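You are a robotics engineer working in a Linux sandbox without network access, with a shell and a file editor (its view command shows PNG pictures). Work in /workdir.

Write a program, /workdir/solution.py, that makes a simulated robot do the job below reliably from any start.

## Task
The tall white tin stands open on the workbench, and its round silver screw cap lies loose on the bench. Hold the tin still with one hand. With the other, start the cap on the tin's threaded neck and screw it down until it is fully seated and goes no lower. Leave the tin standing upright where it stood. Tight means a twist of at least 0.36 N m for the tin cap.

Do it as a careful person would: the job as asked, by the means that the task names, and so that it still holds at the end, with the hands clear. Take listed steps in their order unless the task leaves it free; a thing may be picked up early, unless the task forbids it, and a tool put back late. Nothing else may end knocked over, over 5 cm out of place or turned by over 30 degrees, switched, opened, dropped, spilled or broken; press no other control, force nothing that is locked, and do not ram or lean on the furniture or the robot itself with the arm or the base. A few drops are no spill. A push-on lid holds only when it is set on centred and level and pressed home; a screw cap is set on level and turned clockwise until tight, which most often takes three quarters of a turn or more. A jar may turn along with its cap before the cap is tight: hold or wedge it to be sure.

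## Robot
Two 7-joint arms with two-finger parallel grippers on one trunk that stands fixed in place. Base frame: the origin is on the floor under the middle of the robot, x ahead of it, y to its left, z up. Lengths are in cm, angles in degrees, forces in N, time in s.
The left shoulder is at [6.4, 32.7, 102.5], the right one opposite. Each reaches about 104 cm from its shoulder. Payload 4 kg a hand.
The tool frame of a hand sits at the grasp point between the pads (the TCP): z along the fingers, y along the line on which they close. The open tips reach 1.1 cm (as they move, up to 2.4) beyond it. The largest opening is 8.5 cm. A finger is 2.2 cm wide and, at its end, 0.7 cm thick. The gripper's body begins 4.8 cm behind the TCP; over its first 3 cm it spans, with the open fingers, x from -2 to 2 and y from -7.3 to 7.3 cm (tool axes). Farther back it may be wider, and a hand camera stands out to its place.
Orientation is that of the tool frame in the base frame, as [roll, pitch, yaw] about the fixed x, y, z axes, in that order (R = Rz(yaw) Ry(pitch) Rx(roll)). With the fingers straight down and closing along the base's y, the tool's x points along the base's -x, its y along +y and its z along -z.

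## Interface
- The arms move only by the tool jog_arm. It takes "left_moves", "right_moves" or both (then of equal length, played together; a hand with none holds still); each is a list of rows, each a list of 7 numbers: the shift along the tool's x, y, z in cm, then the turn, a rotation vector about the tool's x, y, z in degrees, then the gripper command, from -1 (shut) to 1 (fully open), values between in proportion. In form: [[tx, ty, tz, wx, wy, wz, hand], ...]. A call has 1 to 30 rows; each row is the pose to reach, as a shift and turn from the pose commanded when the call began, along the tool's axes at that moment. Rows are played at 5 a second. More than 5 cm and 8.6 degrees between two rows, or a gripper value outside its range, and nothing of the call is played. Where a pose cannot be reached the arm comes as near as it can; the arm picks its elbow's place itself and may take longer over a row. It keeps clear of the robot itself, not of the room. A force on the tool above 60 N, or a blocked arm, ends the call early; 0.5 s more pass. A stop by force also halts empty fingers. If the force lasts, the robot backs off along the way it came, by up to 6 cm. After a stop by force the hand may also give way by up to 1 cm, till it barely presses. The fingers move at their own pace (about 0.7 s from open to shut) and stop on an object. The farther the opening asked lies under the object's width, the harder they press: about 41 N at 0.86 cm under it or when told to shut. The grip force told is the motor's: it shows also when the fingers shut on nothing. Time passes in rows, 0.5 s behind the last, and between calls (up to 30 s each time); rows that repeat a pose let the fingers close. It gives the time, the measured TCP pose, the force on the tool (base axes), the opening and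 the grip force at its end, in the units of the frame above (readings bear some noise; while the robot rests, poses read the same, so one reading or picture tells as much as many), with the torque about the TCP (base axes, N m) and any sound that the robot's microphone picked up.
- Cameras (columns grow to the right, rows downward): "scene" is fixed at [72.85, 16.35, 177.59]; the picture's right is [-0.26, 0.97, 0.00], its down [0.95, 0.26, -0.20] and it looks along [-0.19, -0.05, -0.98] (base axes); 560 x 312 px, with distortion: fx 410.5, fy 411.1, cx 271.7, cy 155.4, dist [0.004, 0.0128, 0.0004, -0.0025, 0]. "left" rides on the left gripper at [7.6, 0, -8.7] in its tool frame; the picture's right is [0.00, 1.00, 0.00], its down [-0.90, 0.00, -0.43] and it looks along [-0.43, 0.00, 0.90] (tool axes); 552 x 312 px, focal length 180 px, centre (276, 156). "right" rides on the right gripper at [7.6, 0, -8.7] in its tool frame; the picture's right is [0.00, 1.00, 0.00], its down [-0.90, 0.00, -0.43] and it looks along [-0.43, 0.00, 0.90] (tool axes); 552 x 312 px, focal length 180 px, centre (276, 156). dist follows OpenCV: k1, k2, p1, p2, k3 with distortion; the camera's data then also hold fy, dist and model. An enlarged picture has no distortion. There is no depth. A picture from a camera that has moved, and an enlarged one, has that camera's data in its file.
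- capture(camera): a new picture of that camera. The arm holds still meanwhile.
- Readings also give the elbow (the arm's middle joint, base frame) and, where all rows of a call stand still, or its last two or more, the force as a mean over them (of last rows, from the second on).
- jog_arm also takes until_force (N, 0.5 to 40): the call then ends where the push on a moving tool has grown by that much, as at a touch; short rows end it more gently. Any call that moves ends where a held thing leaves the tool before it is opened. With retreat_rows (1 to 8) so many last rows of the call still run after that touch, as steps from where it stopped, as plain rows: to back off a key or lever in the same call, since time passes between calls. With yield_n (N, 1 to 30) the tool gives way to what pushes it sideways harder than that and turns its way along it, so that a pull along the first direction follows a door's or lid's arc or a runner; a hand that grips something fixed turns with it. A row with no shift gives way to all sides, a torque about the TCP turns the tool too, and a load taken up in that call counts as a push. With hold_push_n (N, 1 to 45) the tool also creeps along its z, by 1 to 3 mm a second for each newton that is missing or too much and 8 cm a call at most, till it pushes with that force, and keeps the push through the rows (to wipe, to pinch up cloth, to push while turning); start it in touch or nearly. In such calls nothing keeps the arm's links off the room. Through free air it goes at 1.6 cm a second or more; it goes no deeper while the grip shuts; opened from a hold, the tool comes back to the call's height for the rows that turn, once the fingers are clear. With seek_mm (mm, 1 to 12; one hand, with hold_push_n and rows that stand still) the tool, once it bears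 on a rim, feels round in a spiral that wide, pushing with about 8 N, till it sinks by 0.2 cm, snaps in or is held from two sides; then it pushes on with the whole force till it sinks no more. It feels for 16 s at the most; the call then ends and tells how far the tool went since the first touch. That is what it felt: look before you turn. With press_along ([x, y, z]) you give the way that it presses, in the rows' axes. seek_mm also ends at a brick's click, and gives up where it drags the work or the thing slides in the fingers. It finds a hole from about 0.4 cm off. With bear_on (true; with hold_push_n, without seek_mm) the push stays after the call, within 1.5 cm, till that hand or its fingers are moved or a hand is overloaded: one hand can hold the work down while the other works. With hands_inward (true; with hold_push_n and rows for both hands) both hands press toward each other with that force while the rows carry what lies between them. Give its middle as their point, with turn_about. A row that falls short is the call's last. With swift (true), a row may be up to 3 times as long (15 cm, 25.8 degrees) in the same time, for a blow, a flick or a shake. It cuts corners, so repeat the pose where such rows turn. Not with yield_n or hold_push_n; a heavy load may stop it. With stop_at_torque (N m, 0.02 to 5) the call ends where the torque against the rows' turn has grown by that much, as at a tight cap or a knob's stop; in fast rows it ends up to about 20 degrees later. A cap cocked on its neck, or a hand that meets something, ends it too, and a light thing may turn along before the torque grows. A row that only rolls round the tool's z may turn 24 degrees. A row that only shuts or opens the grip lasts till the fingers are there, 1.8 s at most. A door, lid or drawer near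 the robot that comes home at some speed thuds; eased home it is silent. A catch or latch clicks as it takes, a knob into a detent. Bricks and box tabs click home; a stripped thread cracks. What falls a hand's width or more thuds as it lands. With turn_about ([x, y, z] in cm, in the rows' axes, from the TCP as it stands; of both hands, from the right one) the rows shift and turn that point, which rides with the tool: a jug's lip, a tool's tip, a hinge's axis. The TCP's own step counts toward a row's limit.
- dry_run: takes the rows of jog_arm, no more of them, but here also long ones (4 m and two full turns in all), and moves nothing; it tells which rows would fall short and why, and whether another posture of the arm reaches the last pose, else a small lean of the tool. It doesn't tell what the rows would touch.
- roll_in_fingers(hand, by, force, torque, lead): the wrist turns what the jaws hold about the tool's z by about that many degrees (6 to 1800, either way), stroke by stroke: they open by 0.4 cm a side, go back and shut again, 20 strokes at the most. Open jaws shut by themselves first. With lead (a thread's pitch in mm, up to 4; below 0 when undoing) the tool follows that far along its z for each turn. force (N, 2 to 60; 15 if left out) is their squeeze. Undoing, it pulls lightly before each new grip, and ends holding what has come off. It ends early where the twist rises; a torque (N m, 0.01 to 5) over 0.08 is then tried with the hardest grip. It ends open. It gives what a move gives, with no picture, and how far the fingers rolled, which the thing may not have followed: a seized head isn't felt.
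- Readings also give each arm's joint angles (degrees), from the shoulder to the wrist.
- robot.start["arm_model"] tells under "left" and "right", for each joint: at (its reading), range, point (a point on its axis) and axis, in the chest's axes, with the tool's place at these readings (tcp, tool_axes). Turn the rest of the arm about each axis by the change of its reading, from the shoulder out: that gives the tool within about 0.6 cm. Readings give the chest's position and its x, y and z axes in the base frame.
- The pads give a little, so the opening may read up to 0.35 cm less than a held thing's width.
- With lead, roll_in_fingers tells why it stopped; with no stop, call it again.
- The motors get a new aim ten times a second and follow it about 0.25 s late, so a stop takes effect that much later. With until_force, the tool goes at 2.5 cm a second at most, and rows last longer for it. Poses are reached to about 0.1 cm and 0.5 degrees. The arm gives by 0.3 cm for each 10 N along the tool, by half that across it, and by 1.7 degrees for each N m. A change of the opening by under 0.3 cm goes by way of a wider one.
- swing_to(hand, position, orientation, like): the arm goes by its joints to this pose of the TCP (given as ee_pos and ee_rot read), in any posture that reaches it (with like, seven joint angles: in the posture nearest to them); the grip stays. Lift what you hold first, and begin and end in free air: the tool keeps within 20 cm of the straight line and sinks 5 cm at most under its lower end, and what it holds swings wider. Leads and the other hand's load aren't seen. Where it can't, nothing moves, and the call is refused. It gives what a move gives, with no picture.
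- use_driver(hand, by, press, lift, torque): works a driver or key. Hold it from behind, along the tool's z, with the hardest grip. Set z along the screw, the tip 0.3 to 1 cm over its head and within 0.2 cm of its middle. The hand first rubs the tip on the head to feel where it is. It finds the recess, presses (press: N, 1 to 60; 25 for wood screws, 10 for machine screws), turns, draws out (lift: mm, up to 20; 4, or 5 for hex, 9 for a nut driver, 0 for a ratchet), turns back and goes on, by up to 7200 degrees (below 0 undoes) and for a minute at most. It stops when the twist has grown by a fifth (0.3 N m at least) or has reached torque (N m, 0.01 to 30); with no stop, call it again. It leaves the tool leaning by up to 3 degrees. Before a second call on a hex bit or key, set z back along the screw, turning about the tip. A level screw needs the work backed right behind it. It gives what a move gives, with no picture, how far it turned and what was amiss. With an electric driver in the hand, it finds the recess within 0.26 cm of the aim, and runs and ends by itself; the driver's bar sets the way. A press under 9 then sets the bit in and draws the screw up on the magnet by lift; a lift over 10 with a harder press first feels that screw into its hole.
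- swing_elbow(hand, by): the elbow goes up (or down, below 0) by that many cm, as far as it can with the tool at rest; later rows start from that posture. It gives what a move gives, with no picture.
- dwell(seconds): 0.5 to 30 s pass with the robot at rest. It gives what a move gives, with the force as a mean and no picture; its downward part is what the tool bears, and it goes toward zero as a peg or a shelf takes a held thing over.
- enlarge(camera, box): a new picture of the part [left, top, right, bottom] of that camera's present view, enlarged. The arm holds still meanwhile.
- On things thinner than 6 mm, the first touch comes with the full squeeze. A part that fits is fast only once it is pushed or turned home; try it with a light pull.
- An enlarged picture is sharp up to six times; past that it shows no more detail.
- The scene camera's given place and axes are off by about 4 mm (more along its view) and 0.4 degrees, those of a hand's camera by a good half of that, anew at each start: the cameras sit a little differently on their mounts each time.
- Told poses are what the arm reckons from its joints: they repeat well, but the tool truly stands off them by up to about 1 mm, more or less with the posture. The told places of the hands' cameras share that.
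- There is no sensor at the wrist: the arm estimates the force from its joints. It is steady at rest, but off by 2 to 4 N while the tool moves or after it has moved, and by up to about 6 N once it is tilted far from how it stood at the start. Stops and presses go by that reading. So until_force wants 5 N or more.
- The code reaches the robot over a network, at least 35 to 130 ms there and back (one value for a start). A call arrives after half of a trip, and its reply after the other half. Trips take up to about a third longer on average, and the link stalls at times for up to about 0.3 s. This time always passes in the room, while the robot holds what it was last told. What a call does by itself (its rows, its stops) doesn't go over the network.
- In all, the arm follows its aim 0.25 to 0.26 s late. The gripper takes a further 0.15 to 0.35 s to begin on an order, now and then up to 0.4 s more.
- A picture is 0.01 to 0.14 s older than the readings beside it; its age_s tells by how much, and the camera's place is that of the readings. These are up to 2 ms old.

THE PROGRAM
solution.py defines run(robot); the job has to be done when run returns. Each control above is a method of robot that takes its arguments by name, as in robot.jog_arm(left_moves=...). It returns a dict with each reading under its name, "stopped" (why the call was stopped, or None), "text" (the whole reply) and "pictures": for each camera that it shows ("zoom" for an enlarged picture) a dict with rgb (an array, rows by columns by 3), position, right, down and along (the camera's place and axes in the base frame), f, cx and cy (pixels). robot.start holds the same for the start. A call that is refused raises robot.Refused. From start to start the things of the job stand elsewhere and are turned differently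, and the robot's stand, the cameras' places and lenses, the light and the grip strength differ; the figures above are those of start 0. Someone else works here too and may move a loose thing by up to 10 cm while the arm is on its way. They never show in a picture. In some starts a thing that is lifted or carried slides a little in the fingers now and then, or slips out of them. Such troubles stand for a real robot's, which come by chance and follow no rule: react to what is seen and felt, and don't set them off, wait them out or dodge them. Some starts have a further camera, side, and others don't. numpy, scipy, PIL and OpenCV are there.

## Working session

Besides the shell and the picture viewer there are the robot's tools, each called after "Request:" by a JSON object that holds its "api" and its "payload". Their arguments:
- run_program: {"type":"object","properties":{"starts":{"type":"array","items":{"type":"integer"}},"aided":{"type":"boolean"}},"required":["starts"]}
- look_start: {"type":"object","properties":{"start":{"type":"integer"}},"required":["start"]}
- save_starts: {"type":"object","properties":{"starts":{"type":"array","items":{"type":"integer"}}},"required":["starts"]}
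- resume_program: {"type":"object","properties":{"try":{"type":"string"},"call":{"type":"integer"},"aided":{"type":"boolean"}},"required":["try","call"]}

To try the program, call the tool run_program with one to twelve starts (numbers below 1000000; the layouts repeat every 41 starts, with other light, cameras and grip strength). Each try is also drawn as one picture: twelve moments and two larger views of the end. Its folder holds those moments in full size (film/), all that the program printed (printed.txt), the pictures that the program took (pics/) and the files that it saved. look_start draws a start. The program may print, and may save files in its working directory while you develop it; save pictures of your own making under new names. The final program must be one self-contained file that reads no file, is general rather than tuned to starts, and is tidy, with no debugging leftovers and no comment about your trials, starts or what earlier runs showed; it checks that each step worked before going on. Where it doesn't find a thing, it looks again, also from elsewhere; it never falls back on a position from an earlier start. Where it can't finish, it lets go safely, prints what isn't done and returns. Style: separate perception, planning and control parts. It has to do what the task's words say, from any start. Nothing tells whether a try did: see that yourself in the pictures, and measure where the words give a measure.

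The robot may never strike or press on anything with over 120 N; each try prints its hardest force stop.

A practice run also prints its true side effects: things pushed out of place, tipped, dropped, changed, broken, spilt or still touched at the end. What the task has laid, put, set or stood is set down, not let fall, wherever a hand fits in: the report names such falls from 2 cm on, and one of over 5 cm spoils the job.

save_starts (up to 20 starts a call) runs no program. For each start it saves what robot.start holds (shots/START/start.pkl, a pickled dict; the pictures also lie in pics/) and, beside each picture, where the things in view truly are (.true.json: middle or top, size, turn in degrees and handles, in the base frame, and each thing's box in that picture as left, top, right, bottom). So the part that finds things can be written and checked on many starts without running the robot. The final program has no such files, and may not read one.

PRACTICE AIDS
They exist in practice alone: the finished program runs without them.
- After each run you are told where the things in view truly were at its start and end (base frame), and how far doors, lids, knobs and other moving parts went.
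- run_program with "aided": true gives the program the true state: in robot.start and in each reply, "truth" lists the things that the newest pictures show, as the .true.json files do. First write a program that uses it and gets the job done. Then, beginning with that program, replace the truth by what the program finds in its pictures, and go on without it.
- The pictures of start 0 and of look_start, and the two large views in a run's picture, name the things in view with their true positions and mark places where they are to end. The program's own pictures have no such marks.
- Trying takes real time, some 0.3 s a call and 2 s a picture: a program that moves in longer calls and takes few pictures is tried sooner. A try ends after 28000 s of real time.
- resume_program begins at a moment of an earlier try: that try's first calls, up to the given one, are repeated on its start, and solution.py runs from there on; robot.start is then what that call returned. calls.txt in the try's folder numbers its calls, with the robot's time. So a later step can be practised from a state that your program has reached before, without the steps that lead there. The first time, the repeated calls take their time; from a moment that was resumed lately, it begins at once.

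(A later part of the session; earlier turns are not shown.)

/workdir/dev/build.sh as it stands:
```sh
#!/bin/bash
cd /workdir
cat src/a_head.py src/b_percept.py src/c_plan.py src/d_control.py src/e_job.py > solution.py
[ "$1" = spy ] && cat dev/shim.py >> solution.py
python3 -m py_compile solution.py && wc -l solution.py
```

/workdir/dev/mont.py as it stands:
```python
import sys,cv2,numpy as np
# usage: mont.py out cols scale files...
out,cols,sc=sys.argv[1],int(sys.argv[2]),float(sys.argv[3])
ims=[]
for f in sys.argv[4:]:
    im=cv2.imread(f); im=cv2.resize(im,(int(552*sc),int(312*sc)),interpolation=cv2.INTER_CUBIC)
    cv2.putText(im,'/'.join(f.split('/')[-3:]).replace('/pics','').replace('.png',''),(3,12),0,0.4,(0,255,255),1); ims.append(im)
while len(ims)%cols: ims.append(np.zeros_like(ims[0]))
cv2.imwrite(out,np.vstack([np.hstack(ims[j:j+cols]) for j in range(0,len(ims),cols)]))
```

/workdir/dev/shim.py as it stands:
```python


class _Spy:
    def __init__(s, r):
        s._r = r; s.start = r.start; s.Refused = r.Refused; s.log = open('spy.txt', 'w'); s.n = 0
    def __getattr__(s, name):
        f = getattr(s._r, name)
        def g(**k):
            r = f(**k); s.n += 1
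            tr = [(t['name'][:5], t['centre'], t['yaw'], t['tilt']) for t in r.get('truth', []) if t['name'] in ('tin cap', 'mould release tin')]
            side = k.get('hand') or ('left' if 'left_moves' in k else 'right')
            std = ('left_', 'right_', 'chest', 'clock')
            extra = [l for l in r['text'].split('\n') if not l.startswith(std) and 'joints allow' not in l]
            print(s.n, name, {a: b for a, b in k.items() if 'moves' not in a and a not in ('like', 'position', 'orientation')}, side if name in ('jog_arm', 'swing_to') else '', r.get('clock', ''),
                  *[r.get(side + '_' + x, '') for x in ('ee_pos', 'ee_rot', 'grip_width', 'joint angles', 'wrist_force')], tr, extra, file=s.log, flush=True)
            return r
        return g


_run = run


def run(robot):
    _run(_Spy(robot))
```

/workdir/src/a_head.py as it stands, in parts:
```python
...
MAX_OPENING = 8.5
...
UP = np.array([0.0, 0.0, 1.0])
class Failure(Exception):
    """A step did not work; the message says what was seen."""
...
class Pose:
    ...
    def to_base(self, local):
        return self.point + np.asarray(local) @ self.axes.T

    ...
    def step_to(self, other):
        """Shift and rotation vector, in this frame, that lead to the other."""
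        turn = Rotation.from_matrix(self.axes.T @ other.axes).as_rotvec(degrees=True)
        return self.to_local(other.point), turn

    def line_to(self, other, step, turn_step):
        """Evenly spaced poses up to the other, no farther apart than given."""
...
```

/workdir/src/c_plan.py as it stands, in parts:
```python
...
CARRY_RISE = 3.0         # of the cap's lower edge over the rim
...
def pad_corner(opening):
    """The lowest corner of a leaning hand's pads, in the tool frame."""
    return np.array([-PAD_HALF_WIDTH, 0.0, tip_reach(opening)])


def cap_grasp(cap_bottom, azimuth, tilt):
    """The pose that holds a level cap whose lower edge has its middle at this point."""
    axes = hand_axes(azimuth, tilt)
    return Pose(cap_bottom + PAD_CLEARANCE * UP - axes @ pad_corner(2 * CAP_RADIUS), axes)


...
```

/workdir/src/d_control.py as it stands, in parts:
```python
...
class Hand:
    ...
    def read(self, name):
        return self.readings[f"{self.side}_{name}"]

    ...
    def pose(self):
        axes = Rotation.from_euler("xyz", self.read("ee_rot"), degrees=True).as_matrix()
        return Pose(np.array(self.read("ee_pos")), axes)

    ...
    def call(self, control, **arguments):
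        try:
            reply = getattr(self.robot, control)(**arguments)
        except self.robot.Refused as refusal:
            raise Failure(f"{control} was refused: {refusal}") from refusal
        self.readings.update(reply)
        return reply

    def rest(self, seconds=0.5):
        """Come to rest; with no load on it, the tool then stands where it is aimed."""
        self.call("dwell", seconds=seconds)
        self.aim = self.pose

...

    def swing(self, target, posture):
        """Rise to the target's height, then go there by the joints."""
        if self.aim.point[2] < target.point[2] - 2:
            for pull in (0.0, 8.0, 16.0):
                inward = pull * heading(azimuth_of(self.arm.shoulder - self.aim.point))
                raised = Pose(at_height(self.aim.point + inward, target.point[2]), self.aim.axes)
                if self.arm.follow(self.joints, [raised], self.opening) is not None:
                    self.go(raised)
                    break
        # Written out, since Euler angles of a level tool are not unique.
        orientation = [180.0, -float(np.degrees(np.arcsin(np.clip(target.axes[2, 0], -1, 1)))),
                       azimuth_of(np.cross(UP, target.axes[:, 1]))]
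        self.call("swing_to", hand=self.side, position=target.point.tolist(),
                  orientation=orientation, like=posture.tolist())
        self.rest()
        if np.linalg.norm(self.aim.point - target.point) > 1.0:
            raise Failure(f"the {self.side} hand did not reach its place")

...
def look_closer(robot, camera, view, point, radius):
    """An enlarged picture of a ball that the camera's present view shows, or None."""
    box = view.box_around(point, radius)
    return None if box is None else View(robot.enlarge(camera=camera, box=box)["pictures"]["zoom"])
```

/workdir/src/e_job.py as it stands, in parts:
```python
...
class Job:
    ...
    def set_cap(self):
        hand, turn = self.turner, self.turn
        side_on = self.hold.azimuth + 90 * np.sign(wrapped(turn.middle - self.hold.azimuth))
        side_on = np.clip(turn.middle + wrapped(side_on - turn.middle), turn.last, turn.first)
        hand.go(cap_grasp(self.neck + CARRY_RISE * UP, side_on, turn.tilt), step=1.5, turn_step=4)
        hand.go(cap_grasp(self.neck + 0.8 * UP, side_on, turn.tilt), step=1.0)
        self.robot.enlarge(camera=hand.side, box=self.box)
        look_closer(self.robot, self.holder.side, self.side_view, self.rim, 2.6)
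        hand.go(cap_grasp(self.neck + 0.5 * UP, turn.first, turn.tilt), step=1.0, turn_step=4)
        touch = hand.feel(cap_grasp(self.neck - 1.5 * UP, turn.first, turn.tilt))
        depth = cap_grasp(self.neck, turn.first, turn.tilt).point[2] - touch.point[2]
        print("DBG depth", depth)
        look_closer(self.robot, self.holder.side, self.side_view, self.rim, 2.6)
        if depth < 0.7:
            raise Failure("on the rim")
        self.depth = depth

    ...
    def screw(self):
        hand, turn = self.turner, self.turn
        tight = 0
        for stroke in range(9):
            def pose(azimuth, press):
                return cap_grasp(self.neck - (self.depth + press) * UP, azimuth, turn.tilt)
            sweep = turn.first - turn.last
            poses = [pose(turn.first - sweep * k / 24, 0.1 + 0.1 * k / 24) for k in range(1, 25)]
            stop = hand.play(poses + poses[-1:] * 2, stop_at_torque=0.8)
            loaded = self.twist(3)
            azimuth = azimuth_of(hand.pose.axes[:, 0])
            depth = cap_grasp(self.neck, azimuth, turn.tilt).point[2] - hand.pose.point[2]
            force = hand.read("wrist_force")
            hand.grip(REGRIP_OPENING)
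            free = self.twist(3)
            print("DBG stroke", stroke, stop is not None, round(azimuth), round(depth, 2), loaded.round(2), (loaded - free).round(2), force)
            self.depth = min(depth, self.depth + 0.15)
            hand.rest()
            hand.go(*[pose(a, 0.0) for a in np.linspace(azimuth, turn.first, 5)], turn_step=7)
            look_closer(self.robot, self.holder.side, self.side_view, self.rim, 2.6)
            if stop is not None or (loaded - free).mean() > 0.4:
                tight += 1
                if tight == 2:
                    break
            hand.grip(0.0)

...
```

```bash
cd /workdir && cat runs/009_start0/printed.txt; cut -c1-420 runs/009_start0/spy.txt | tail -32; ls runs/009_start0/pics
```

```text
DBG survey [70.7  13.59 93.17] [81.75  1.8  76.97]
DBG tin [71.22 12.91 94.18] 0.87
DBG pads [-0.21  0.31]
DBG tin [71.14 12.94 94.22] 0.87
DBG pads [-0.19  0.31]
DBG tin [71.09 12.98 94.3 ] 0.76
DBG pads [-0.24  0.3 ]
DBG hold [71.11 13.   94.3 ] 8.08
DBG tin [71.13 12.99 94.25] 0.67
DBG neck Circle(centre=array([71.06400808, 12.98868693, 94.30201853]), radius=1.5164743779202494, share=0.9333333333333333) [71.06374726 12.98370393 94.48939378]
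DBG neck Circle(centre=array([71.02720192, 13.04586482, 94.30201853]), radius=1.5132111559702812, share=0.8888888888888888) [71.0248691  13.0423214  94.45251548]
DBG neck Circle(centre=array([70.98232662, 13.14485656, 94.30201853]), radius=1.5127031747632667, share=0.9111111111111111) [70.9807955  13.14380806 94.44652539]
DBG neck fit [ 7.111e+01  1.311e+01 -1.200e-01  2.000e-02] [ 0.01  0.   -0.02  0.    0.01 -0.01]
DBG cap high [82.11  1.34 78.1 ]
DBG cap low [82.05  1.37 78.1 ]
DBG bench 78.06039201432965
DBG width 3.96 40.2
DBG depth -0.39548915376231264
Traceback (most recent call last):
  File "solution.py", line 866, in run
    _run(_Spy(robot))
    ~~~~^^^^^^^^^^^^^
  File "solution.py", line 840, in run
    job.set_cap()
    ~~~~~~~~~~~^^
  File "solution.py", line 785, in set_cap
    raise Failure("on the rim")
<run_path>.Failure: on the rim
38 jog_arm {} right 66.5 [70.68, 12.54, 99.95] [179.8, -40.1, 40.9] 8.52 [32.4, 44.0, -1.8, 62.9, -6.3, 33.5, 11.6] [0.1, 1.2, 1.1] [('mould', [71.1, 13.1, 86.1], -44.0, 0), ('tin c', [82.0, 1.4, 78.7], -45.0, 0)] []
39 jog_arm {} right 68.9 [76.64, -0.56, 99.95] [-179.8, -40.2, 24.6] 6.84 [26.8, 41.7, 4.8, 67.4, -6.8, 30.9, 4.8] [-0.6, 0.4, 0.7] [('mould', [71.1, 13.1, 86.1], -44.0, 0), ('tin c', [82.0, 1.4, 78.7], -45.0, 0)] []
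40 capture {'camera': 'right'}        [('mould', [71.1, 13.1, 86.1], -44.0, 0), ('tin c', [82.0, 1.4, 78.7], -45.0, 0)] ['taken']
41 jog_arm {} right 71.9 [81.53, 1.1, 85.2] [-179.8, -40.0, 24.6] 6.84 [25.2, 58.2, 2.8, 61.9, -7.5, 20.1, 6.2] [0.6, 0.6, 0.7] [('mould', [71.1, 13.1, 86.1], -44.0, 0), ('tin c', [82.0, 1.4, 78.7], -45.0, 0)] []
42 dwell {'seconds': 0.5}  73.0 [81.53, 1.1, 85.22] [-179.8, -40.0, 24.6] 6.84 [25.2, 58.1, 2.8, 61.9, -7.5, 20.1, 6.2] [0.8, 0.1, 0.6] [('mould', [71.1, 13.1, 86.1], -44.0, 0), ('tin c', [82.0, 1.4, 78.7], -45.0, 0)] []
43 jog_arm {} right 74.4 [81.56, 0.98, 85.35] [-179.8, -40.0, 24.6] 6.84 [25.1, 58.0, 2.7, 61.9, -7.5, 20.2, 6.3] [0.4, 1.2, 0.9] [('mould', [71.1, 13.1, 86.1], -44.0, 0), ('tin c', [82.0, 1.4, 78.7], -45.0, 0)] []
44 dwell {'seconds': 0.5}  75.5 [81.56, 0.98, 85.35] [-179.8, -40.0, 24.6] 6.84 [25.1, 58.0, 2.7, 61.9, -7.5, 20.2, 6.3] [0.2, 1.2, 0.6] [('mould', [71.1, 13.1, 86.1], -44.0, 0), ('tin c', [82.0, 1.4, 78.7], -45.0, 0)] []
45 jog_arm {} right 77.0 [81.5, 1.1, 85.26] [179.5, -39.9, 25.0] 6.84 [25.7, 58.1, 3.4, 61.8, -7.3, 20.3, 5.9] [0.7, 1.4, 1.5] [('mould', [71.1, 13.1, 86.1], -44.0, 0), ('tin c', [82.0, 1.4, 78.7], -45.0, 0)] []
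46 capture {'camera': 'right'}        [('mould', [71.1, 13.1, 86.1], -44.0, 0), ('tin c', [82.0, 1.4, 78.7], -45.0, 0)] ['taken']
47 enlarge {'camera': 'right', 'box': [209, 160, 342, 235]}        [('mould', [71.1, 13.1, 86.1], -44.0, 0), ('tin c', [82.0, 1.4, 78.7], -45.0, 0)] ['4.15 times; it has an f, cx and cy of its own']
48 jog_arm {} right 79.2 [81.47, 1.12, 81.42] [179.5, -39.9, 25.0] 6.8 [25.4, 61.2, 2.8, 62.7, -7.3, 16.3, 6.2] [1.6, 0.9, 1.1] [('mould', [71.1, 13.1, 86.1], -44.0, 0), ('tin c', [82.0, 1.4, 78.7], -45.0, 0)] []
49 jog_arm {'until_force': 6.0} right 82.7 [81.48, 1.13, 80.08] [179.7, -39.9, 25.0] 6.84 [25.2, 62.4, 2.4, 62.7, -7.3, 15.1, 6.3] [0.0, -1.4, 2.4] [('mould', [71.1, 13.1, 86.1], -44.0, 0), ('tin c', [82.0, 1.4, 78.7], -45.0, 0)] ["stopped in row 14 (right hand): the force on the tool changed by as much as was asked; the commanded pose now lies on the row's line, as far along as the tool got"]
50 dwell {'seconds': 0.5}  83.8 [81.48, 1.16, 80.08] [179.6, -39.9, 25.0] 6.84 [25.3, 62.4, 2.5, 62.7, -7.3, 15.0, 6.3] [0.1, -0.7, 1.3] [('mould', [71.1, 13.1, 86.1], -44.0, 0), ('tin c', [82.0, 1.4, 78.7], -45.0, 0)] []
51 jog_arm {} right 85.7 [81.46, 1.12, 80.67] [-179.8, -39.9, 24.2] 6.84 [25.3, 61.8, 2.6, 62.9, -7.5, 15.4, 5.9] [0.1, 0.2, 1.1] [('mould', [71.1, 13.1, 86.1], -44.0, 0), ('tin c', [82.0, 1.4, 78.7], -45.0, 0)] []
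52 jog_arm {} right 87.7 [81.45, 1.13, 80.65] [-179.8, -39.9, 24.2] 3.96 [25.3, 61.8, 2.6, 62.9, -7.5, 15.4, 5.9] [-0.1, -0.5, 1.8] [('mould', [71.1, 13.1, 86.1], -44.0, 0), ('tin c', [82.0, 1.4, 78.8], -45.0, 0)] []
53 capture {'camera': 'right'}        [('mould', [71.1, 13.1, 86.1], -44.0, 0), ('tin c', [82.0, 1.4, 78.8], -45.0, 0)] ['taken']
54 enlarge {'camera': 'right', 'box': [199, 152, 354, 240]}        [('mould', [71.1, 13.1, 86.1], -44.0, 0), ('tin c', [82.0, 1.4, 78.8], -45.0, 0)] ['3.55 times; it has an f, cx and cy of its own']
55 jog_arm {} right 90.1 [81.4, 1.08, 85.14] [-179.8, -39.9, 24.2] 3.96 [25.5, 58.0, 3.2, 62.3, -7.3, 19.9, 5.3] [-0.1, 1.2, 0.6] [('mould', [71.1, 13.1, 86.1], -44.0, 0), ('tin c', [82.0, 1.4, 83.3], -45.0, 0)] []
56 dwell {'seconds': 0.5}  91.2 [81.4, 1.08, 85.15] [-179.8, -39.9, 24.2] 3.96 [25.5, 58.0, 3.2, 62.3, -7.3, 19.9, 5.3] [-0.4, 0.8, 0.9] [('mould', [71.1, 13.1, 86.1], -44.0, 0), ('tin c', [82.0, 1.4, 83.3], -45.0, 0)] []
57 jog_arm {} right 92.7 [81.47, 1.09, 85.2] [-179.8, -39.9, 24.7] 3.96 [25.1, 58.1, 2.5, 61.9, -7.2, 20.2, 6.0] [-1.3, 1.9, 0.3] [('mould', [71.1, 13.1, 86.1], -44.0, 0), ('tin c', [82.1, 1.4, 83.3], -45.0, 0)] []
58 jog_arm {} right 96.1 [76.92, -1.01, 99.97] [179.8, -40.2, 24.9] 3.96 [26.0, 41.8, 3.9, 67.1, -5.7, 31.0, 4.7] [-1.2, 0.8, 0.3] [('mould', [71.1, 13.1, 86.1], -44.0, 0), ('tin c', [77.5, -0.7, 98.1], -45.0, 0)] []
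59 enlarge {'camera': 'right', 'box': [199, 152, 354, 240]}        [('mould', [71.1, 13.1, 86.1], -44.0, 0), ('tin c', [77.5, -0.7, 98.1], -45.0, 0)] ['3.55 times; it has an f, cx and cy of its own']
60 jog_arm {} right 99.4 [70.64, 12.57, 99.88] [179.6, -40.2, 48.5] 3.96 [26.0, 45.3, -10.7, 61.4, -5.8, 35.2, 21.1] [-0.4, 0.7, 1.1] [('mould', [71.1, 13.1, 86.1], -44.0, 0), ('tin c', [71.1, 13.1, 98.0], -21.0, 1)] []
61 dwell {'seconds': 0.5}  100.5 [70.64, 12.57, 99.9] [179.6, -40.2, 48.5] 3.96 [26.0, 45.3, -10.7, 61.4, -5.8, 35.2, 21.1] [-0.4, 0.4, 0.8] [('mould', [71.1, 13.1, 86.1], -44.0, 0), ('tin c', [71.1, 13.1, 98.1], -21.0, 1)] []
62 jog_arm {} right 101.9 [70.69, 12.68, 99.94] [179.9, -39.8, 48.3] 3.96 [26.1, 45.7, -10.6, 60.2, -5.8, 36.4, 20.9] [-1.3, 0.9, 0.5] [('mould', [71.1, 13.1, 86.1], -44.0, 0), ('tin c', [71.1, 13.2, 98.1], -21.0, 0)] []
63 jog_arm {} right 103.8 [70.65, 12.66, 97.73] [179.9, -39.8, 48.3] 3.96 [25.9, 46.7, -10.9, 62.6, -5.9, 33.1, 21.4] [0.0, 1.3, 2.2] [('mould', [71.1, 13.1, 86.1], -44.0, 0), ('tin c', [71.1, 13.2, 95.9], -21.0, 0)] []
64 enlarge {'camera': 'right', 'box': [199, 152, 354, 240]}        [('mould', [71.1, 13.1, 86.1], -44.0, 0), ('tin c', [71.1, 13.2, 95.9], -21.0, 0)] ['3.55 times; it has an f, cx and cy of its own']
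65 enlarge {'camera': 'left', 'box': [174, 37, 376, 151]}        [('mould', [71.1, 13.1, 86.1], -44.0, 0), ('tin c', [71.1, 13.2, 95.9], -21.0, 0)] ['2.73 times; it has an f, cx and cy of its own']
66 jog_arm {} right 107.2 [71.07, 12.48, 97.49] [-179.6, -40.2, 85.7] 3.96 [15.4, 64.9, -31.6, 28.3, -6.7, 69.5, 62.5] [-1.9, 0.6, 0.6] [('mould', [71.1, 13.1, 86.1], -44.0, 0), ('tin c', [71.1, 13.2, 95.6], 17.0, 0)] []
67 jog_arm {'until_force': 6.0} right 110.0 [71.12, 12.65, 97.33] [179.6, -40.5, 86.2] 3.96 [15.1, 64.6, -31.7, 29.8, -6.8, 67.9, 63.0] [-1.1, 1.6, 1.4] [('mould', [71.1, 13.2, 86.1], -43.0, 0), ('tin c', [71.2, 13.4, 95.5], 17.0, 1)] ["stopped in row 11 (right hand): the force on the tool changed by as much as was asked; the commanded pose now lies on the row's line, as far along as the tool got"]
68 dwell {'seconds': 0.5}  111.1 [71.08, 12.55, 96.77] [180.0, -40.3, 85.9] 3.96 [15.0, 64.9, -31.7, 30.0, -6.8, 67.8, 63.1] [-1.5, 1.0, 0.9] [('mould', [71.1, 13.1, 86.1], -43.0, 0), ('tin c', [71.1, 13.2, 94.9], 17.0, 0)] []
69 enlarge {'camera': 'left', 'box': [174, 37, 376, 151]}        [('mould', [71.1, 13.1, 86.1], -43.0, 0), ('tin c', [71.1, 13.2, 94.9], 17.0, 0)] ['2.73 times; it has an f, cx and cy of its own']
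000_left.json
000_left.png
000_right.json
000_right.png
000_scene.json
000_scene.png
001_scene.json
001_scene.png
002_zoom.json
002_zoom.png
003_zoom.json
003_zoom.png
008_left.json
008_left.png
013_left.json
013_left.png
016_left.json
016_left.png
021_left.json
021_left.png
029_right.json
029_right.png
030_zoom.json
030_zoom.png
032_right.json
032_right.png
034_zoom.json
034_zoom.png
042_right.json
042_right.png
043_zoom.json
043_zoom.png
049_right.json
049_right.png
057_right.json
057_right.png
058_zoom.json
058_zoom.png
065_right.json
065_right.png
067_zoom.json
067_zoom.png
073_zoom.json
073_zoom.png
079_zoom.json
079_zoom.png
080_zoom.json
080_zoom.png
085_zoom.json
085_zoom.png
```

```bash
cd /workdir && P=runs/009_start0/pics; python3 dev/mont.py /tmp/m.png 2 1.3 $P/067_zoom.png $P/073_zoom.png $P/079_zoom.png $P/080_zoom.png $P/085_zoom.png $P/065_right.png; sed -n 60,70p runs/009_start0/calls.txt | cut -c1-300; cut -c1-330 runs/009_start15/spy.txt | sed -n 55,80p
```

```text
60 99.4 s jog_arm
61 100.5 s dwell
62 101.9 s jog_arm
63 103.8 s jog_arm
64 103.9 s enlarge
65 104.0 s enlarge
66 107.2 s jog_arm
67 110.0 s jog_arm
68 111.1 s dwell
69 111.2 s enlarge
55 jog_arm {} right 91.9 [39.76, -54.29, 99.86] [179.8, -24.8, -32.6] 3.97 [1.3, -0.7, 33.4, 122.5, 1.4, 33.3, -1.4] [1.0, -0.7, -0.2] [('mould', [44.5, -41.0, 86.1], -89.0, 0), ('tin c', [39.8, -54.3, 97.9], -90.0, 0)] []
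56 enlarge {'camera': 'right', 'box': [198, 156, 353, 243]}        [('mould', [44.5, -41.0, 86.1], -89.0, 0), ('tin c', [39.8, -54.3, 97.9], -90.0, 0)] ['3.56 times; it has an f, cx and cy of its own']
57 jog_arm {} right 95.1 [44.61, -40.99, 99.98] [-179.7, -25.1, 2.2] 3.97 [8.9, -0.6, 28.0, 122.3, -15.4, 35.7, 32.2] [-0.9, -2.0, 0.9] [('mould', [44.5, -41.0, 86.1], -89.0, 0), ('tin c', [44.7, -41.0, 98.0], -55.0, 1)] []
58 dwell {'seconds': 0.5}  96.2 [44.61, -40.98, 99.99] [-179.7, -25.1, 2.2] 3.97 [8.9, -0.6, 28.0, 122.3, -15.4, 35.7, 32.2] [-0.3, -2.8, 0.6] [('mould', [44.5, -41.0, 86.1], -89.0, 0), ('tin c', [44.7, -41.0, 98.1], -55.0, 1)] []
59 jog_arm {} right 97.5 [44.52, -40.96, 99.87] [179.7, -25.1, 3.0] 3.97 [9.1, -0.7, 27.9, 122.6, -14.8, 35.3, 32.2] [-0.8, 0.0, -0.7] [('mould', [44.5, -41.0, 86.1], -89.0, 0), ('tin c', [44.6, -41.0, 98.0], -55.0, 0)] []
60 jog_arm {} right 99.2 [44.57, -41.03, 97.65] [179.7, -25.1, 3.0] 3.97 [8.3, 1.8, 28.2, 125.3, -19.6, 31.2, 37.5] [-1.1, -1.6, 1.7] [('mould', [44.5, -41.0, 86.1], -89.0, 0), ('tin c', [44.6, -41.1, 95.7], -55.0, 0)] []
61 enlarge {'camera': 'right', 'box': [198, 156, 353, 243]}        [('mould', [44.5, -41.0, 86.1], -89.0, 0), ('tin c', [44.6, -41.1, 95.7], -55.0, 0)] ['3.56 times; it has an f, cx and cy of its own']
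62 enlarge {'camera': 'left', 'box': [177, 36, 379, 150]}        [('mould', [44.5, -41.0, 86.1], -89.0, 0), ('tin c', [44.6, -41.1, 95.7], -55.0, 0)] ['2.73 times; it has an f, cx and cy of its own']
63 jog_arm {} right 102.3 [44.53, -40.99, 97.36] [179.8, -25.0, 38.5] 3.97 [-5.6, 10.0, 28.2, 117.2, -37.1, 51.7, 94.4] [-2.1, -3.5, 3.5] [('mould', [44.5, -41.0, 86.1], -88.0, 0), ('tin c', [44.6, -41.0, 95.4], -19.0, 0)] []
64 jog_arm {'until_force': 6.0} right 105.4 [44.52, -41.05, 95.99] [179.8, -25.0, 38.5] 3.97 [-3.8, 11.5, 31.0, 118.8, -40.0, 50.3, 98.1] [-0.7, -2.9, 3.0] [('mould', [44.6, -41.0, 86.1], -89.0, 0), ('tin c', [44.6, -41.0, 94.1], -18.0, 0)] ["stopped in row 13 (right hand): the force on the tool changed by as much as was asked; 
65 dwell {'seconds': 0.5}  106.4 [44.52, -41.05, 95.99] [179.8, -25.0, 38.5] 3.97 [-3.8, 11.6, 31.0, 118.8, -39.9, 50.3, 98.1] [-0.8, -2.7, 1.1] [('mould', [44.6, -41.0, 86.1], -89.0, 0), ('tin c', [44.6, -41.0, 94.1], -18.0, 0)] []
66 enlarge {'camera': 'left', 'box': [177, 36, 379, 150]}        [('mould', [44.6, -41.0, 86.1], -89.0, 0), ('tin c', [44.6, -41.0, 94.1], -18.0, 0)] ['2.73 times; it has an f, cx and cy of its own']
67 jog_arm {'stop_at_torque': 0.8} right 112.2 [44.55, -40.96, 95.88] [179.9, -25.0, -51.2] 3.97 [41.3, 9.8, 43.1, 122.2, 21.4, 36.4, -66.5] [0.8, -3.6, 3.3] [('mould', [44.6, -41.0, 86.1], -89.0, 0), ('tin c', [44.6, -41.0, 94.0], -108.0, 0)] []
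68 dwell {'seconds': 0.5}  113.3 [44.55, -40.96, 95.88] [179.9, -25.0, -51.1] 3.97 [41.3, 9.8, 43.1, 122.2, 21.4, 36.4, -66.5] [0.1, -1.1, 4.4] [('mould', [44.6, -41.0, 86.1], -89.0, 0), ('tin c', [44.6, -41.0, 94.0], -108.0, 0)] []
69 dwell {'seconds': 0.5}  114.3 [44.55, -40.96, 95.88] [179.9, -25.0, -51.2] 3.97 [41.3, 9.8, 43.1, 122.2, 21.4, 36.4, -66.5] [-1.3, -2.0, 3.2] [('mould', [44.6, -41.0, 86.1], -89.0, 0), ('tin c', [44.6, -41.0, 94.0], -108.0, 0)] []
70 dwell {'seconds': 0.5}  115.4 [44.55, -40.96, 95.88] [179.9, -25.0, -51.2] 3.97 [41.3, 9.8, 43.1, 122.2, 21.4, 36.4, -66.5] [-0.8, -0.6, 4.0] [('mould', [44.6, -41.0, 86.1], -89.0, 0), ('tin c', [44.6, -41.0, 94.0], -108.0, 0)] []
71 jog_arm {} right 117.1 [44.54, -40.93, 95.81] [179.9, -25.0, -51.2] 5.36 [41.3, 9.9, 43.1, 122.4, 21.4, 36.1, -66.6] [-1.2, -0.4, -0.1] [('mould', [44.6, -41.0, 86.1], -88.0, 0), ('tin c', [44.6, -41.0, 94.0], -108.0, 0)] []
72 dwell {'seconds': 0.5}  118.2 [44.54, -40.94, 95.8] [179.9, -25.0, -51.2] 5.36 [41.3, 9.9, 43.1, 122.4, 21.4, 36.1, -66.6] [-1.0, -1.5, -0.3] [('mould', [44.6, -41.0, 86.1], -88.0, 0), ('tin c', [44.6, -41.0, 94.0], -108.0, 0)] []
73 dwell {'seconds': 0.5}  119.2 [44.54, -40.93, 95.8] [179.9, -25.0, -51.2] 5.36 [41.3, 9.9, 43.1, 122.4, 21.4, 36.1, -66.6] [-0.6, -1.0, -0.7] [('mould', [44.6, -41.0, 86.1], -88.0, 0), ('tin c', [44.6, -41.0, 94.0], -108.0, 0)] []
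74 dwell {'seconds': 0.5}  120.2 [44.54, -40.93, 95.8] [179.9, -25.0, -51.2] 5.36 [41.3, 9.9, 43.1, 122.4, 21.4, 36.1, -66.6] [-0.4, -0.6, -0.5] [('mould', [44.6, -41.0, 86.1], -88.0, 0), ('tin c', [44.6, -41.0, 94.0], -108.0, 0)] []
75 dwell {'seconds': 0.5}  121.3 [44.54, -40.94, 95.8] [179.9, -25.0, -51.2] 5.36 [41.3, 9.9, 43.1, 122.4, 21.4, 36.1, -66.6] [-0.1, -0.5, -0.2] [('mould', [44.6, -41.0, 86.1], -88.0, 0), ('tin c', [44.6, -41.0, 94.0], -108.0, 0)] []
76 jog_arm {} right 126.1 [44.58, -41.09, 95.84] [180.0, -24.9, 38.5] 5.36 [-25.7, 11.3, 5.0, 117.8, -34.0, 46.9, 91.8] [-2.1, -1.7, 1.1] [('mould', [44.6, -41.0, 86.1], -88.0, 0), ('tin c', [44.6, -41.0, 94.0], -108.0, 0)] []
77 dwell {'seconds': 0.5}  127.1 [44.59, -41.09, 95.85] [180.0, -24.9, 38.5] 5.36 [-25.7, 11.2, 5.0, 117.9, -34.0, 46.9, 91.8] [-2.4, -1.0, 0.4] [('mould', [44.6, -41.0, 86.1], -88.0, 0), ('tin c', [44.6, -41.0, 94.0], -108.0, 0)] []
78 jog_arm {} right 128.5 [44.61, -41.0, 95.86] [180.0, -24.9, 38.5] 5.36 [-25.5, 11.2, 4.9, 117.9, -34.0, 46.8, 91.6] [-1.2, -1.9, 0.8] [('mould', [44.6, -41.0, 86.1], -88.0, 0), ('tin c', [44.6, -41.0, 94.0], -108.0, 0)] []
79 enlarge {'camera': 'left', 'box': [177, 36, 379, 150]}        [('mould', [44.6, -41.0, 86.1], -88.0, 0), ('tin c', [44.6, -41.0, 94.0], -108.0, 0)] ['2.73 times; it has an f, cx and cy of its own']
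80 jog_arm {} right 130.5 [44.61, -41.0, 95.87] [180.0, -24.9, 38.5] 3.97 [-25.5, 11.2, 5.0, 117.9, -34.0, 46.8, 91.6] [-1.2, 0.1, 1.0] [('mould', [44.6, -41.0, 86.1], -88.0, 0), ('tin c', [44.6, -41.0, 94.0], -108.0, 0)] []
```

View /tmp/m.png

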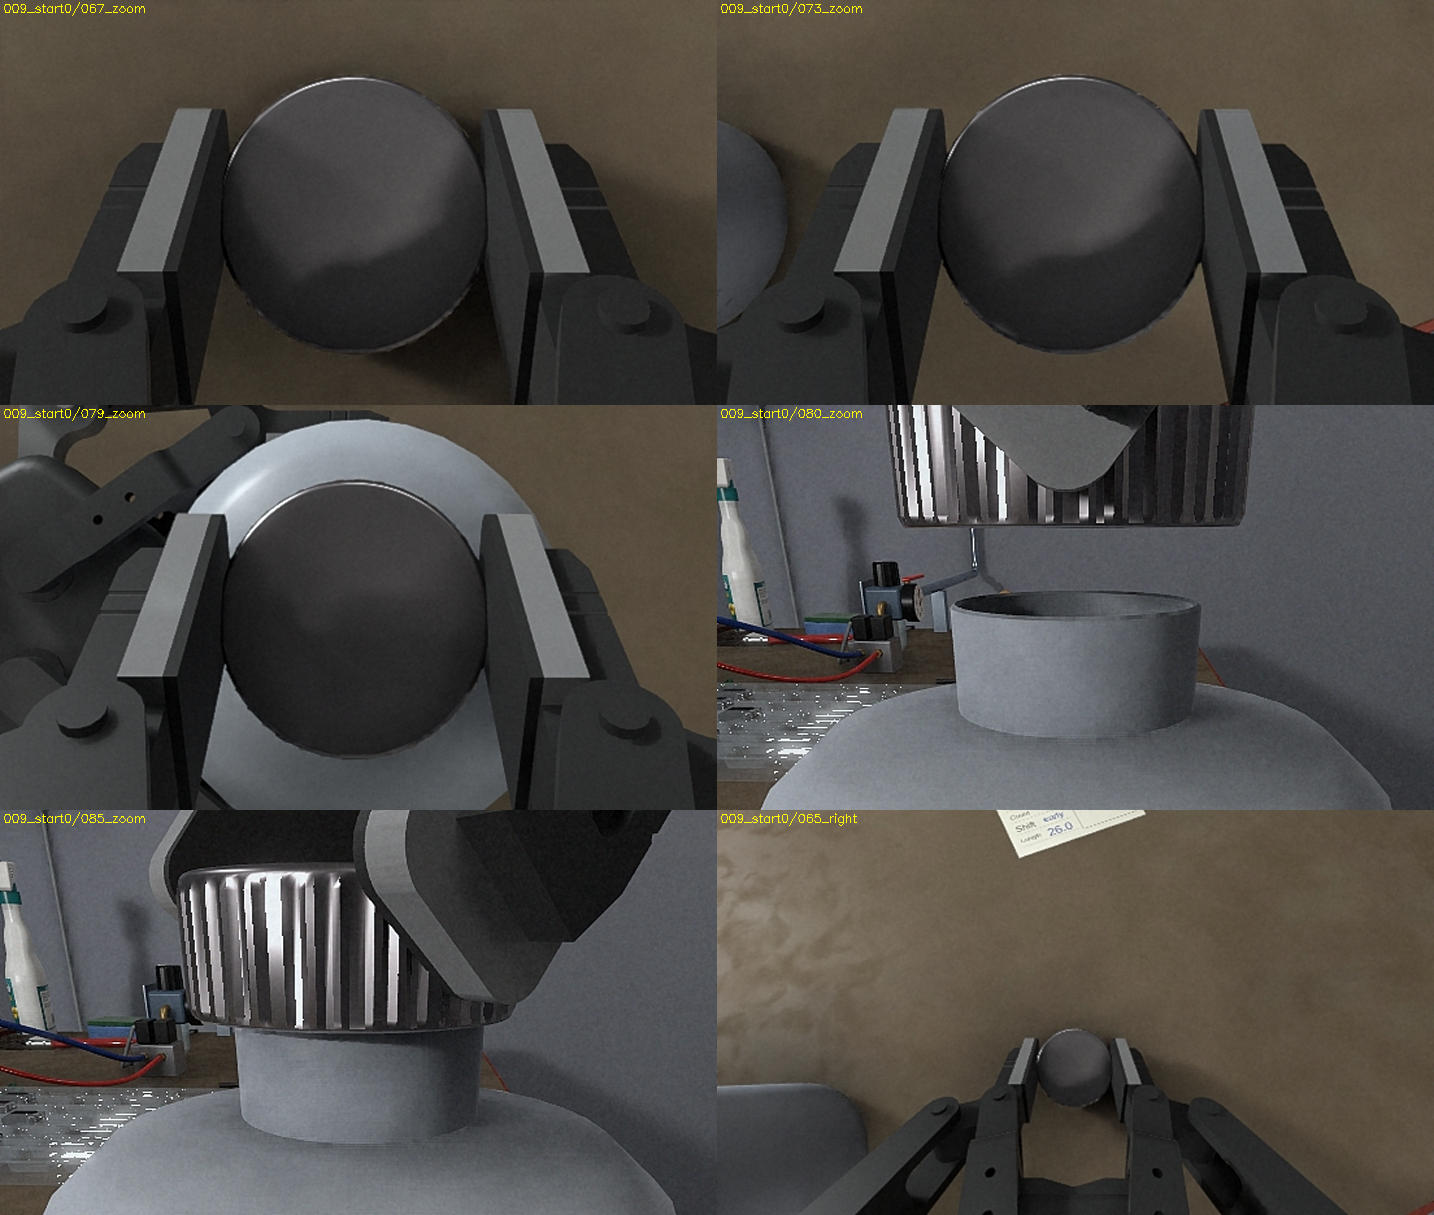

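```bash
cd /workdir && cp solution.py dev/solution_009.py && cat > solution.py <<'EOF'
import numpy as np
from scipy.spatial.transform import Rotation as R
def run(robot):
    S={'r':robot.start}
    def axes(): return R.from_euler('xyz',S['r']['right_ee_rot'],degrees=True).as_matrix()
    def show(tag,r,full=False):
        S['r']=r
        tr=[(t['name'][:5],t['centre'],t['yaw'],t['tilt']) for t in r.get('truth',[]) if t['name'] in('tin cap','mould release tin')]
        extra=[l for l in r['text'].split('\n') if not l.startswith(('left_','right_','chest','clock'))]
        print(tag,r['clock'],r['right_ee_pos'],r['right_ee_rot'],r['right_wrist_force'],tr,extra)
    show('s',robot.dwell(seconds=0.5))
    def goto(p,n=6):
        d=(np.array(p)-S['r']['right_ee_pos'])@axes()
        rows=[[*(d*k/n),0,0,0,-1] for k in list(range(1,n+1))+[n]*3]
        show('go',robot.jog_arm(right_moves=[[float(v) for v in r] for r in rows]))
    base=np.array([71.07,12.48,97.3])
    first=True
    for off in [(0,0.15),(0.3,0),(-0.3,0),(0,0.3),(0,-0.3),(0.3,0.3),(0,0)]:
        p=np.array(S['r']['right_ee_pos']); p[2]=97.3
        goto(p)
        goto(base+[*off,0])
        down=(np.array([0,0,-1.0])@axes()).tolist()
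        show(('seek',off),robot.jog_arm(right_moves=[[0,0,0,0,0,0,-1]]*3,hold_push_n=8,seek_mm=5,press_along=down))
        show('dw',robot.dwell(seconds=0.5))
        robot.enlarge(camera='left',box=[174,37,376,151])
EOF
```

```text
(no output)
```

Request:
{"api": "resume_program", "payload": {"try": "009_start0", "call": 69, "aided": true}}

```text
start 0: the program ran to its end; ended at 200 s after 36 calls; force stops 0; side effects: release tin is still touched; release tin/cap is still touched; picture: runs/010_start0/film.png
truly, at the start (base frame, cm): mould release tin middle [71.1, 13.1, 86.1], turned -45.0 degrees
truly, at the end (base frame, cm): mould release tin middle [71.0, 13.3, 86.1], turned -42.0 degrees; tin cap middle [71.0, 13.3, 94.1], turned 16.0 degrees; batch card middle [100.4, 10.6, 78.0], turned -42.0 degrees; raw component middle [101.3, 42.6, 78.7], turned -44.0 degrees; raw component middle [97.7, 46.3, 78.7], turned -38.0 degrees; raw component middle [105.0, 39.0, 78.7], turned -38.0 degrees
.1, 94.1], 16.0, 0)] ["right joints allow a turn about the tool's z of: [250.0, -120.0]", 'the right tool went since the first touch: [-0.15, 0.31, -0.87]', 'stopped in row 3 (right hand): it sank and bears again, or is held from two sides; the commanded pose is now the measured one']
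dw 174.6 [70.91, 12.46, 95.91] [-179.7, -39.3, 85.5] [-0.9, 0.3, 1.2] [('mould', [71.0, 13.1, 86.1], -42.0, 0), ('tin c', [71.0, 13.1, 94.1], 16.0, 0)] []
go 177.2 [70.92, 12.46, 97.27] [-179.8, -39.3, 85.5] [-1.7, 0.9, 0.1] [('mould', [71.0, 13.1, 86.1], -42.0, 0), ('tin c', [70.9, 13.1, 95.4], 16.0, 0)] ["right joints allow a turn about the tool's z of: [240.0, -120.0]"]
go 179.6 [71.42, 12.74, 97.35] [-179.8, -39.3, 85.5] [-1.1, 0.9, 0.7] [('mould', [71.0, 13.1, 86.1], -42.0, 0), ('tin c', [71.4, 13.4, 95.5], 16.0, 0)] ["right joints allow a turn about the tool's z of: [240.0, -120.0]"]
('seek', (0.3, 0.3)) 189.4 [70.94, 12.61, 95.93] [-179.8, -39.3, 85.0] [-1.8, 0.2, 0.8] [('mould', [71.0, 13.3, 86.1], -42.0, 0), ('tin c', [71.0, 13.3, 94.1], 15.0, 0)] ["right joints allow a turn about the tool's z of: [250.0, -120.0]", 'the right tool went since the first touch: [-0.43, -0.21, -0.88]', 'stopped in row 3 (right hand): it sank and bears again, or is held from two sides; the commanded pose is now the measured one']
dw 190.5 [70.94, 12.61, 95.93] [-179.8, -39.3, 85.1] [-1.6, 0.1, 0.4] [('mould', [71.0, 13.3, 86.1], -42.0, 0), ('tin c', [71.0, 13.3, 94.1], 16.0, 0)] []
go 193.0 [70.99, 12.62, 97.29] [-179.8, -39.3, 85.1] [-2.1, 0.8, 1.5] [('mould', [71.0, 13.3, 86.1], -42.0, 0), ('tin c', [71.0, 13.3, 95.4], 16.0, 0)] ["right joints allow a turn about the tool's z of: [240.0, -120.0]"]
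go 195.4 [71.01, 12.54, 97.3] [-179.8, -39.3, 85.1] [-1.0, 0.7, 1.4] [('mould', [71.0, 13.3, 86.1], -42.0, 0), ('tin c', [71.0, 13.2, 95.4], 16.0, 0)] ["right joints allow a turn about the tool's z of: [240.0, -120.0]"]
('seek', (0, 0)) 198.4 [70.97, 12.6, 95.91] [-179.7, -39.4, 85.0] [-2.6, 0.2, 2.9] [('mould', [71.0, 13.3, 86.1], -42.0, 0), ('tin c', [71.0, 13.3, 94.1], 16.0, 0)] ["right joints allow a turn about the tool's z of: [250.0, -120.0]", 'the right tool went since the first touch: [-0.09, 0.09, -0.86]', 'stopped in row 3 (right hand): it sank and bears again, or is held from two sides; the commanded pose is now the measured one']
dw 199.5 [70.97, 12.6, 95.91] [-179.7, -39.4, 85.0] [-2.3, -0.2, 2.6] [('mould', [71.0, 13.3, 86.1], -42.0, 0), ('tin c', [71.0, 13.3, 94.1], 16.0, 0)] []
```

```bash
cd /workdir && cut -c1-400 runs/010_start0/printed.txt | grep -v "^go" | sed 's/"right joints allow[^"]*",\?//'
```

```text
s 112.3 [71.1, 12.57, 96.79] [180.0, -40.3, 85.9] [-1.5, 1.3, 1.1] [('mould', [71.1, 13.1, 86.1], -43.0, 0), ('tin c', [71.1, 13.2, 94.9], 17.0, 0)] []
('seek', (0, 0.15)) 122.9 [71.04, 12.34, 95.92] [-179.9, -39.6, 85.9] [-1.5, 1.4, 1.8] [('mould', [71.1, 13.0, 86.1], -43.0, 0), ('tin c', [71.1, 13.0, 94.1], 16.0, 0)] [ 'the right tool went since the first touch: [-0.06, -0.33, -0.88]', 'stopped in row 3 (right hand): it sank and bears again, or is held from two sides; the comman
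dw 124.0 [71.04, 12.34, 95.92] [-179.9, -39.6, 85.9] [-2.0, 0.9, 1.6] [('mould', [71.1, 13.0, 86.1], -43.0, 0), ('tin c', [71.1, 13.0, 94.1], 16.0, 0)] []
('seek', (0.3, 0)) 136.2 [71.01, 12.48, 95.92] [-179.9, -39.4, 85.8] [-0.9, -0.8, 0.9] [('mould', [71.0, 13.2, 86.1], -42.0, 0), ('tin c', [71.0, 13.2, 94.1], 16.0, 0)] [ 'the right tool went since the first touch: [-0.35, -0.03, -0.88]', 'stopped in row 3 (right hand): it sank and bears again, or is held from two sides; the comman
dw 137.3 [71.01, 12.48, 95.92] [-179.9, -39.4, 85.7] [-1.1, 0.6, 0.7] [('mould', [71.0, 13.2, 86.1], -43.0, 0), ('tin c', [71.0, 13.2, 94.1], 16.0, 0)] []
('seek', (-0.3, 0)) 148.0 [71.01, 12.51, 95.94] [-179.8, -39.3, 85.8] [-1.4, 1.2, 0.9] [('mould', [71.0, 13.2, 86.1], -43.0, 0), ('tin c', [71.0, 13.2, 94.1], 16.0, 0)] [ 'the right tool went since the first touch: [0.21, -0.02, -0.86]', 'stopped in row 3 (right hand): it sank and bears again, or is held from two sides; the command
dw 149.1 [71.01, 12.5, 95.94] [-179.8, -39.3, 85.7] [-1.9, 0.2, 0.5] [('mould', [71.0, 13.2, 86.1], -43.0, 0), ('tin c', [71.0, 13.2, 94.1], 16.0, 0)] []
('seek', (0, 0.3)) 160.6 [70.98, 12.44, 95.93] [-179.7, -39.4, 85.7] [-1.7, 0.5, 2.1] [('mould', [71.0, 13.1, 86.1], -42.0, 0), ('tin c', [71.0, 13.1, 94.1], 16.0, 0)] [ 'the right tool went since the first touch: [-0.08, -0.41, -0.88]', 'stopped in row 3 (right hand): it sank and bears again, or is held from two sides; the command
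dw 161.7 [70.98, 12.44, 95.93] [-179.7, -39.4, 85.7] [-2.0, 0.7, 1.5] [('mould', [71.0, 13.1, 86.1], -42.0, 0), ('tin c', [71.0, 13.1, 94.1], 16.0, 0)] []
('seek', (0, -0.3)) 173.5 [70.91, 12.46, 95.92] [-179.8, -39.3, 85.5] [-0.5, -0.1, 1.4] [('mould', [71.0, 13.1, 86.1], -42.0, 0), ('tin c', [71.0, 13.1, 94.1], 16.0, 0)] [ 'the right tool went since the first touch: [-0.15, 0.31, -0.87]', 'stopped in row 3 (right hand): it sank and bears again, or is held from two sides; the comman
dw 174.6 [70.91, 12.46, 95.91] [-179.7, -39.3, 85.5] [-0.9, 0.3, 1.2] [('mould', [71.0, 13.1, 86.1], -42.0, 0), ('tin c', [71.0, 13.1, 94.1], 16.0, 0)] []
('seek', (0.3, 0.3)) 189.4 [70.94, 12.61, 95.93] [-179.8, -39.3, 85.0] [-1.8, 0.2, 0.8] [('mould', [71.0, 13.3, 86.1], -42.0, 0), ('tin c', [71.0, 13.3, 94.1], 15.0, 0)] [ 'the right tool went since the first touch: [-0.43, -0.21, -0.88]', 'stopped in row 3 (right hand): it sank and bears again, or is held from two sides; the comma
dw 190.5 [70.94, 12.61, 95.93] [-179.8, -39.3, 85.1] [-1.6, 0.1, 0.4] [('mould', [71.0, 13.3, 86.1], -42.0, 0), ('tin c', [71.0, 13.3, 94.1], 16.0, 0)] []
('seek', (0, 0)) 198.4 [70.97, 12.6, 95.91] [-179.7, -39.4, 85.0] [-2.6, 0.2, 2.9] [('mould', [71.0, 13.3, 86.1], -42.0, 0), ('tin c', [71.0, 13.3, 94.1], 16.0, 0)] [ 'the right tool went since the first touch: [-0.09, 0.09, -0.86]', 'stopped in row 3 (right hand): it sank and bears again, or is held from two sides; the commanded p
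dw 199.5 [70.97, 12.6, 95.91] [-179.7, -39.4, 85.0] [-2.3, -0.2, 2.6] [('mould', [71.0, 13.3, 86.1], -42.0, 0), ('tin c', [71.0, 13.3, 94.1], 16.0, 0)] []
```

```bash
cd /workdir && python3 - <<'EOF'
import re
p='src/d_control.py'; s=open(p).read()
a=s.index('    def rest(self'); b=s.index('    def swing(self')
new='''    def rows(self, poses):
        grip = 2 * self.opening / MAX_OPENING - 1
        rows = [[*map(float, np.concatenate(self.aim.step_to(pose))), grip] for pose in poses]
        return {f"{self.side}_moves": rows}

    def rest(self, seconds=0.5):
        """Come to rest; with no load on it, the tool then stands where it is aimed."""
        self.call("dwell", seconds=seconds)
        self.aim = self.pose

    def play(self, poses, **stops):
        """Run through the poses.  Returns the pose at which a stop ended that, else None."""
        for first in range(0, len(poses), 30):
            part = poses[first:first + 30]
            if self.call("jog_arm", **self.rows(part), **stops)["stopped"]:
                stopped_at = self.pose
                self.rest()
                return stopped_at
            self.aim = part[-1]
        return None

    def feel(self, target, step=0.15, force=6.0):
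        """Go slowly toward the target.  Returns the pose at which it met something, else None."""
        return self.play(self.aim.line_to(target, step, 2.0) + [target] * 2, until_force=force)

    def seek_down(self):
        """Press down lightly and feel round until what is held sinks over a rim."""
        self.call("jog_arm", **self.rows([self.aim] * 3), hold_push_n=8.0, seek_mm=5.0,
                  press_along=(-UP @ self.aim.axes).tolist())
        self.rest()

    def go(self, *corners, step=2.5, turn_step=5.0):
        """Move through free air in straight lines, and make sure of arriving."""
        poses = []
        for corner in corners:
            poses += (poses[-1] if poses else self.aim).line_to(corner, step, turn_step)
        for _ in range(3):
            if self.play(poses + poses[-1:] * 3) is not None:
                raise Failure(f"the {self.side} hand was stopped on its way")
            shift, turn = self.pose.step_to(corners[-1])
            print("DBG go", self.side, (self.pose.axes @ shift).round(2), turn.round(1))
            if np.linalg.norm(shift) < 0.2 and np.linalg.norm(turn) < 1.2:
                return
            self.rest()
            poses = self.aim.line_to(corners[-1], step, turn_step)
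        if np.linalg.norm(shift) > 0.4 or np.linalg.norm(turn) > 2.0:
            raise Failure(f"the {self.side} hand fell short by {np.linalg.norm(shift):.1f} cm")

'''
s=s[:a]+new+s[b:]
open(p,'w').write(s)
p='src/e_job.py'; s=open(p).read()
a=s.index('        hand.go(cap_grasp(self.neck + 0.5 * UP, turn.first'); b=s.index('        print("DBG depth"')
s=s[:a]+'''        hand.seek_down()
        self.azimuth = side_on
        self.neck[:2] = hand.pose.to_base(pad_corner(4.0))[:2]
        depth = cap_grasp(self.neck, side_on, turn.tilt).point[2] - hand.pose.point[2]
'''+s[b:]
s=s.replace('''        hand.go(cap_grasp(self.neck + CARRY_RISE * UP, side_on, turn.tilt), step=1.5, turn_step=4)
''','''        look_closer(self.robot, self.holder.side, self.side_view, self.rim + 0.6 * UP, 2.6)
        hand.go(cap_grasp(self.neck + CARRY_RISE * UP, side_on, turn.tilt), step=1.5, turn_step=4)
''')
s=s.replace("self.side_view, self.rim, 2.6","self.side_view, self.rim + 0.6 * UP, 2.6")
s=s.replace('''            sweep = turn.first - turn.last
            poses = [pose(turn.first - sweep * k / 24''','''            begin = self.azimuth if stroke == 0 else turn.first
            sweep = begin - turn.last
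            poses = [pose(begin - sweep * k / 24''')
s=s.replace("        self.neck[:2] = hand.pose.to_base(pad_corner(4.0))[:2]\n","        print('DBG seek', (hand.pose.to_base(pad_corner(4.0)) - self.neck).round(2))\n")
open(p,'w').write(s)
EOF
dev/build.sh spy
```

```text
879 solution.py
```

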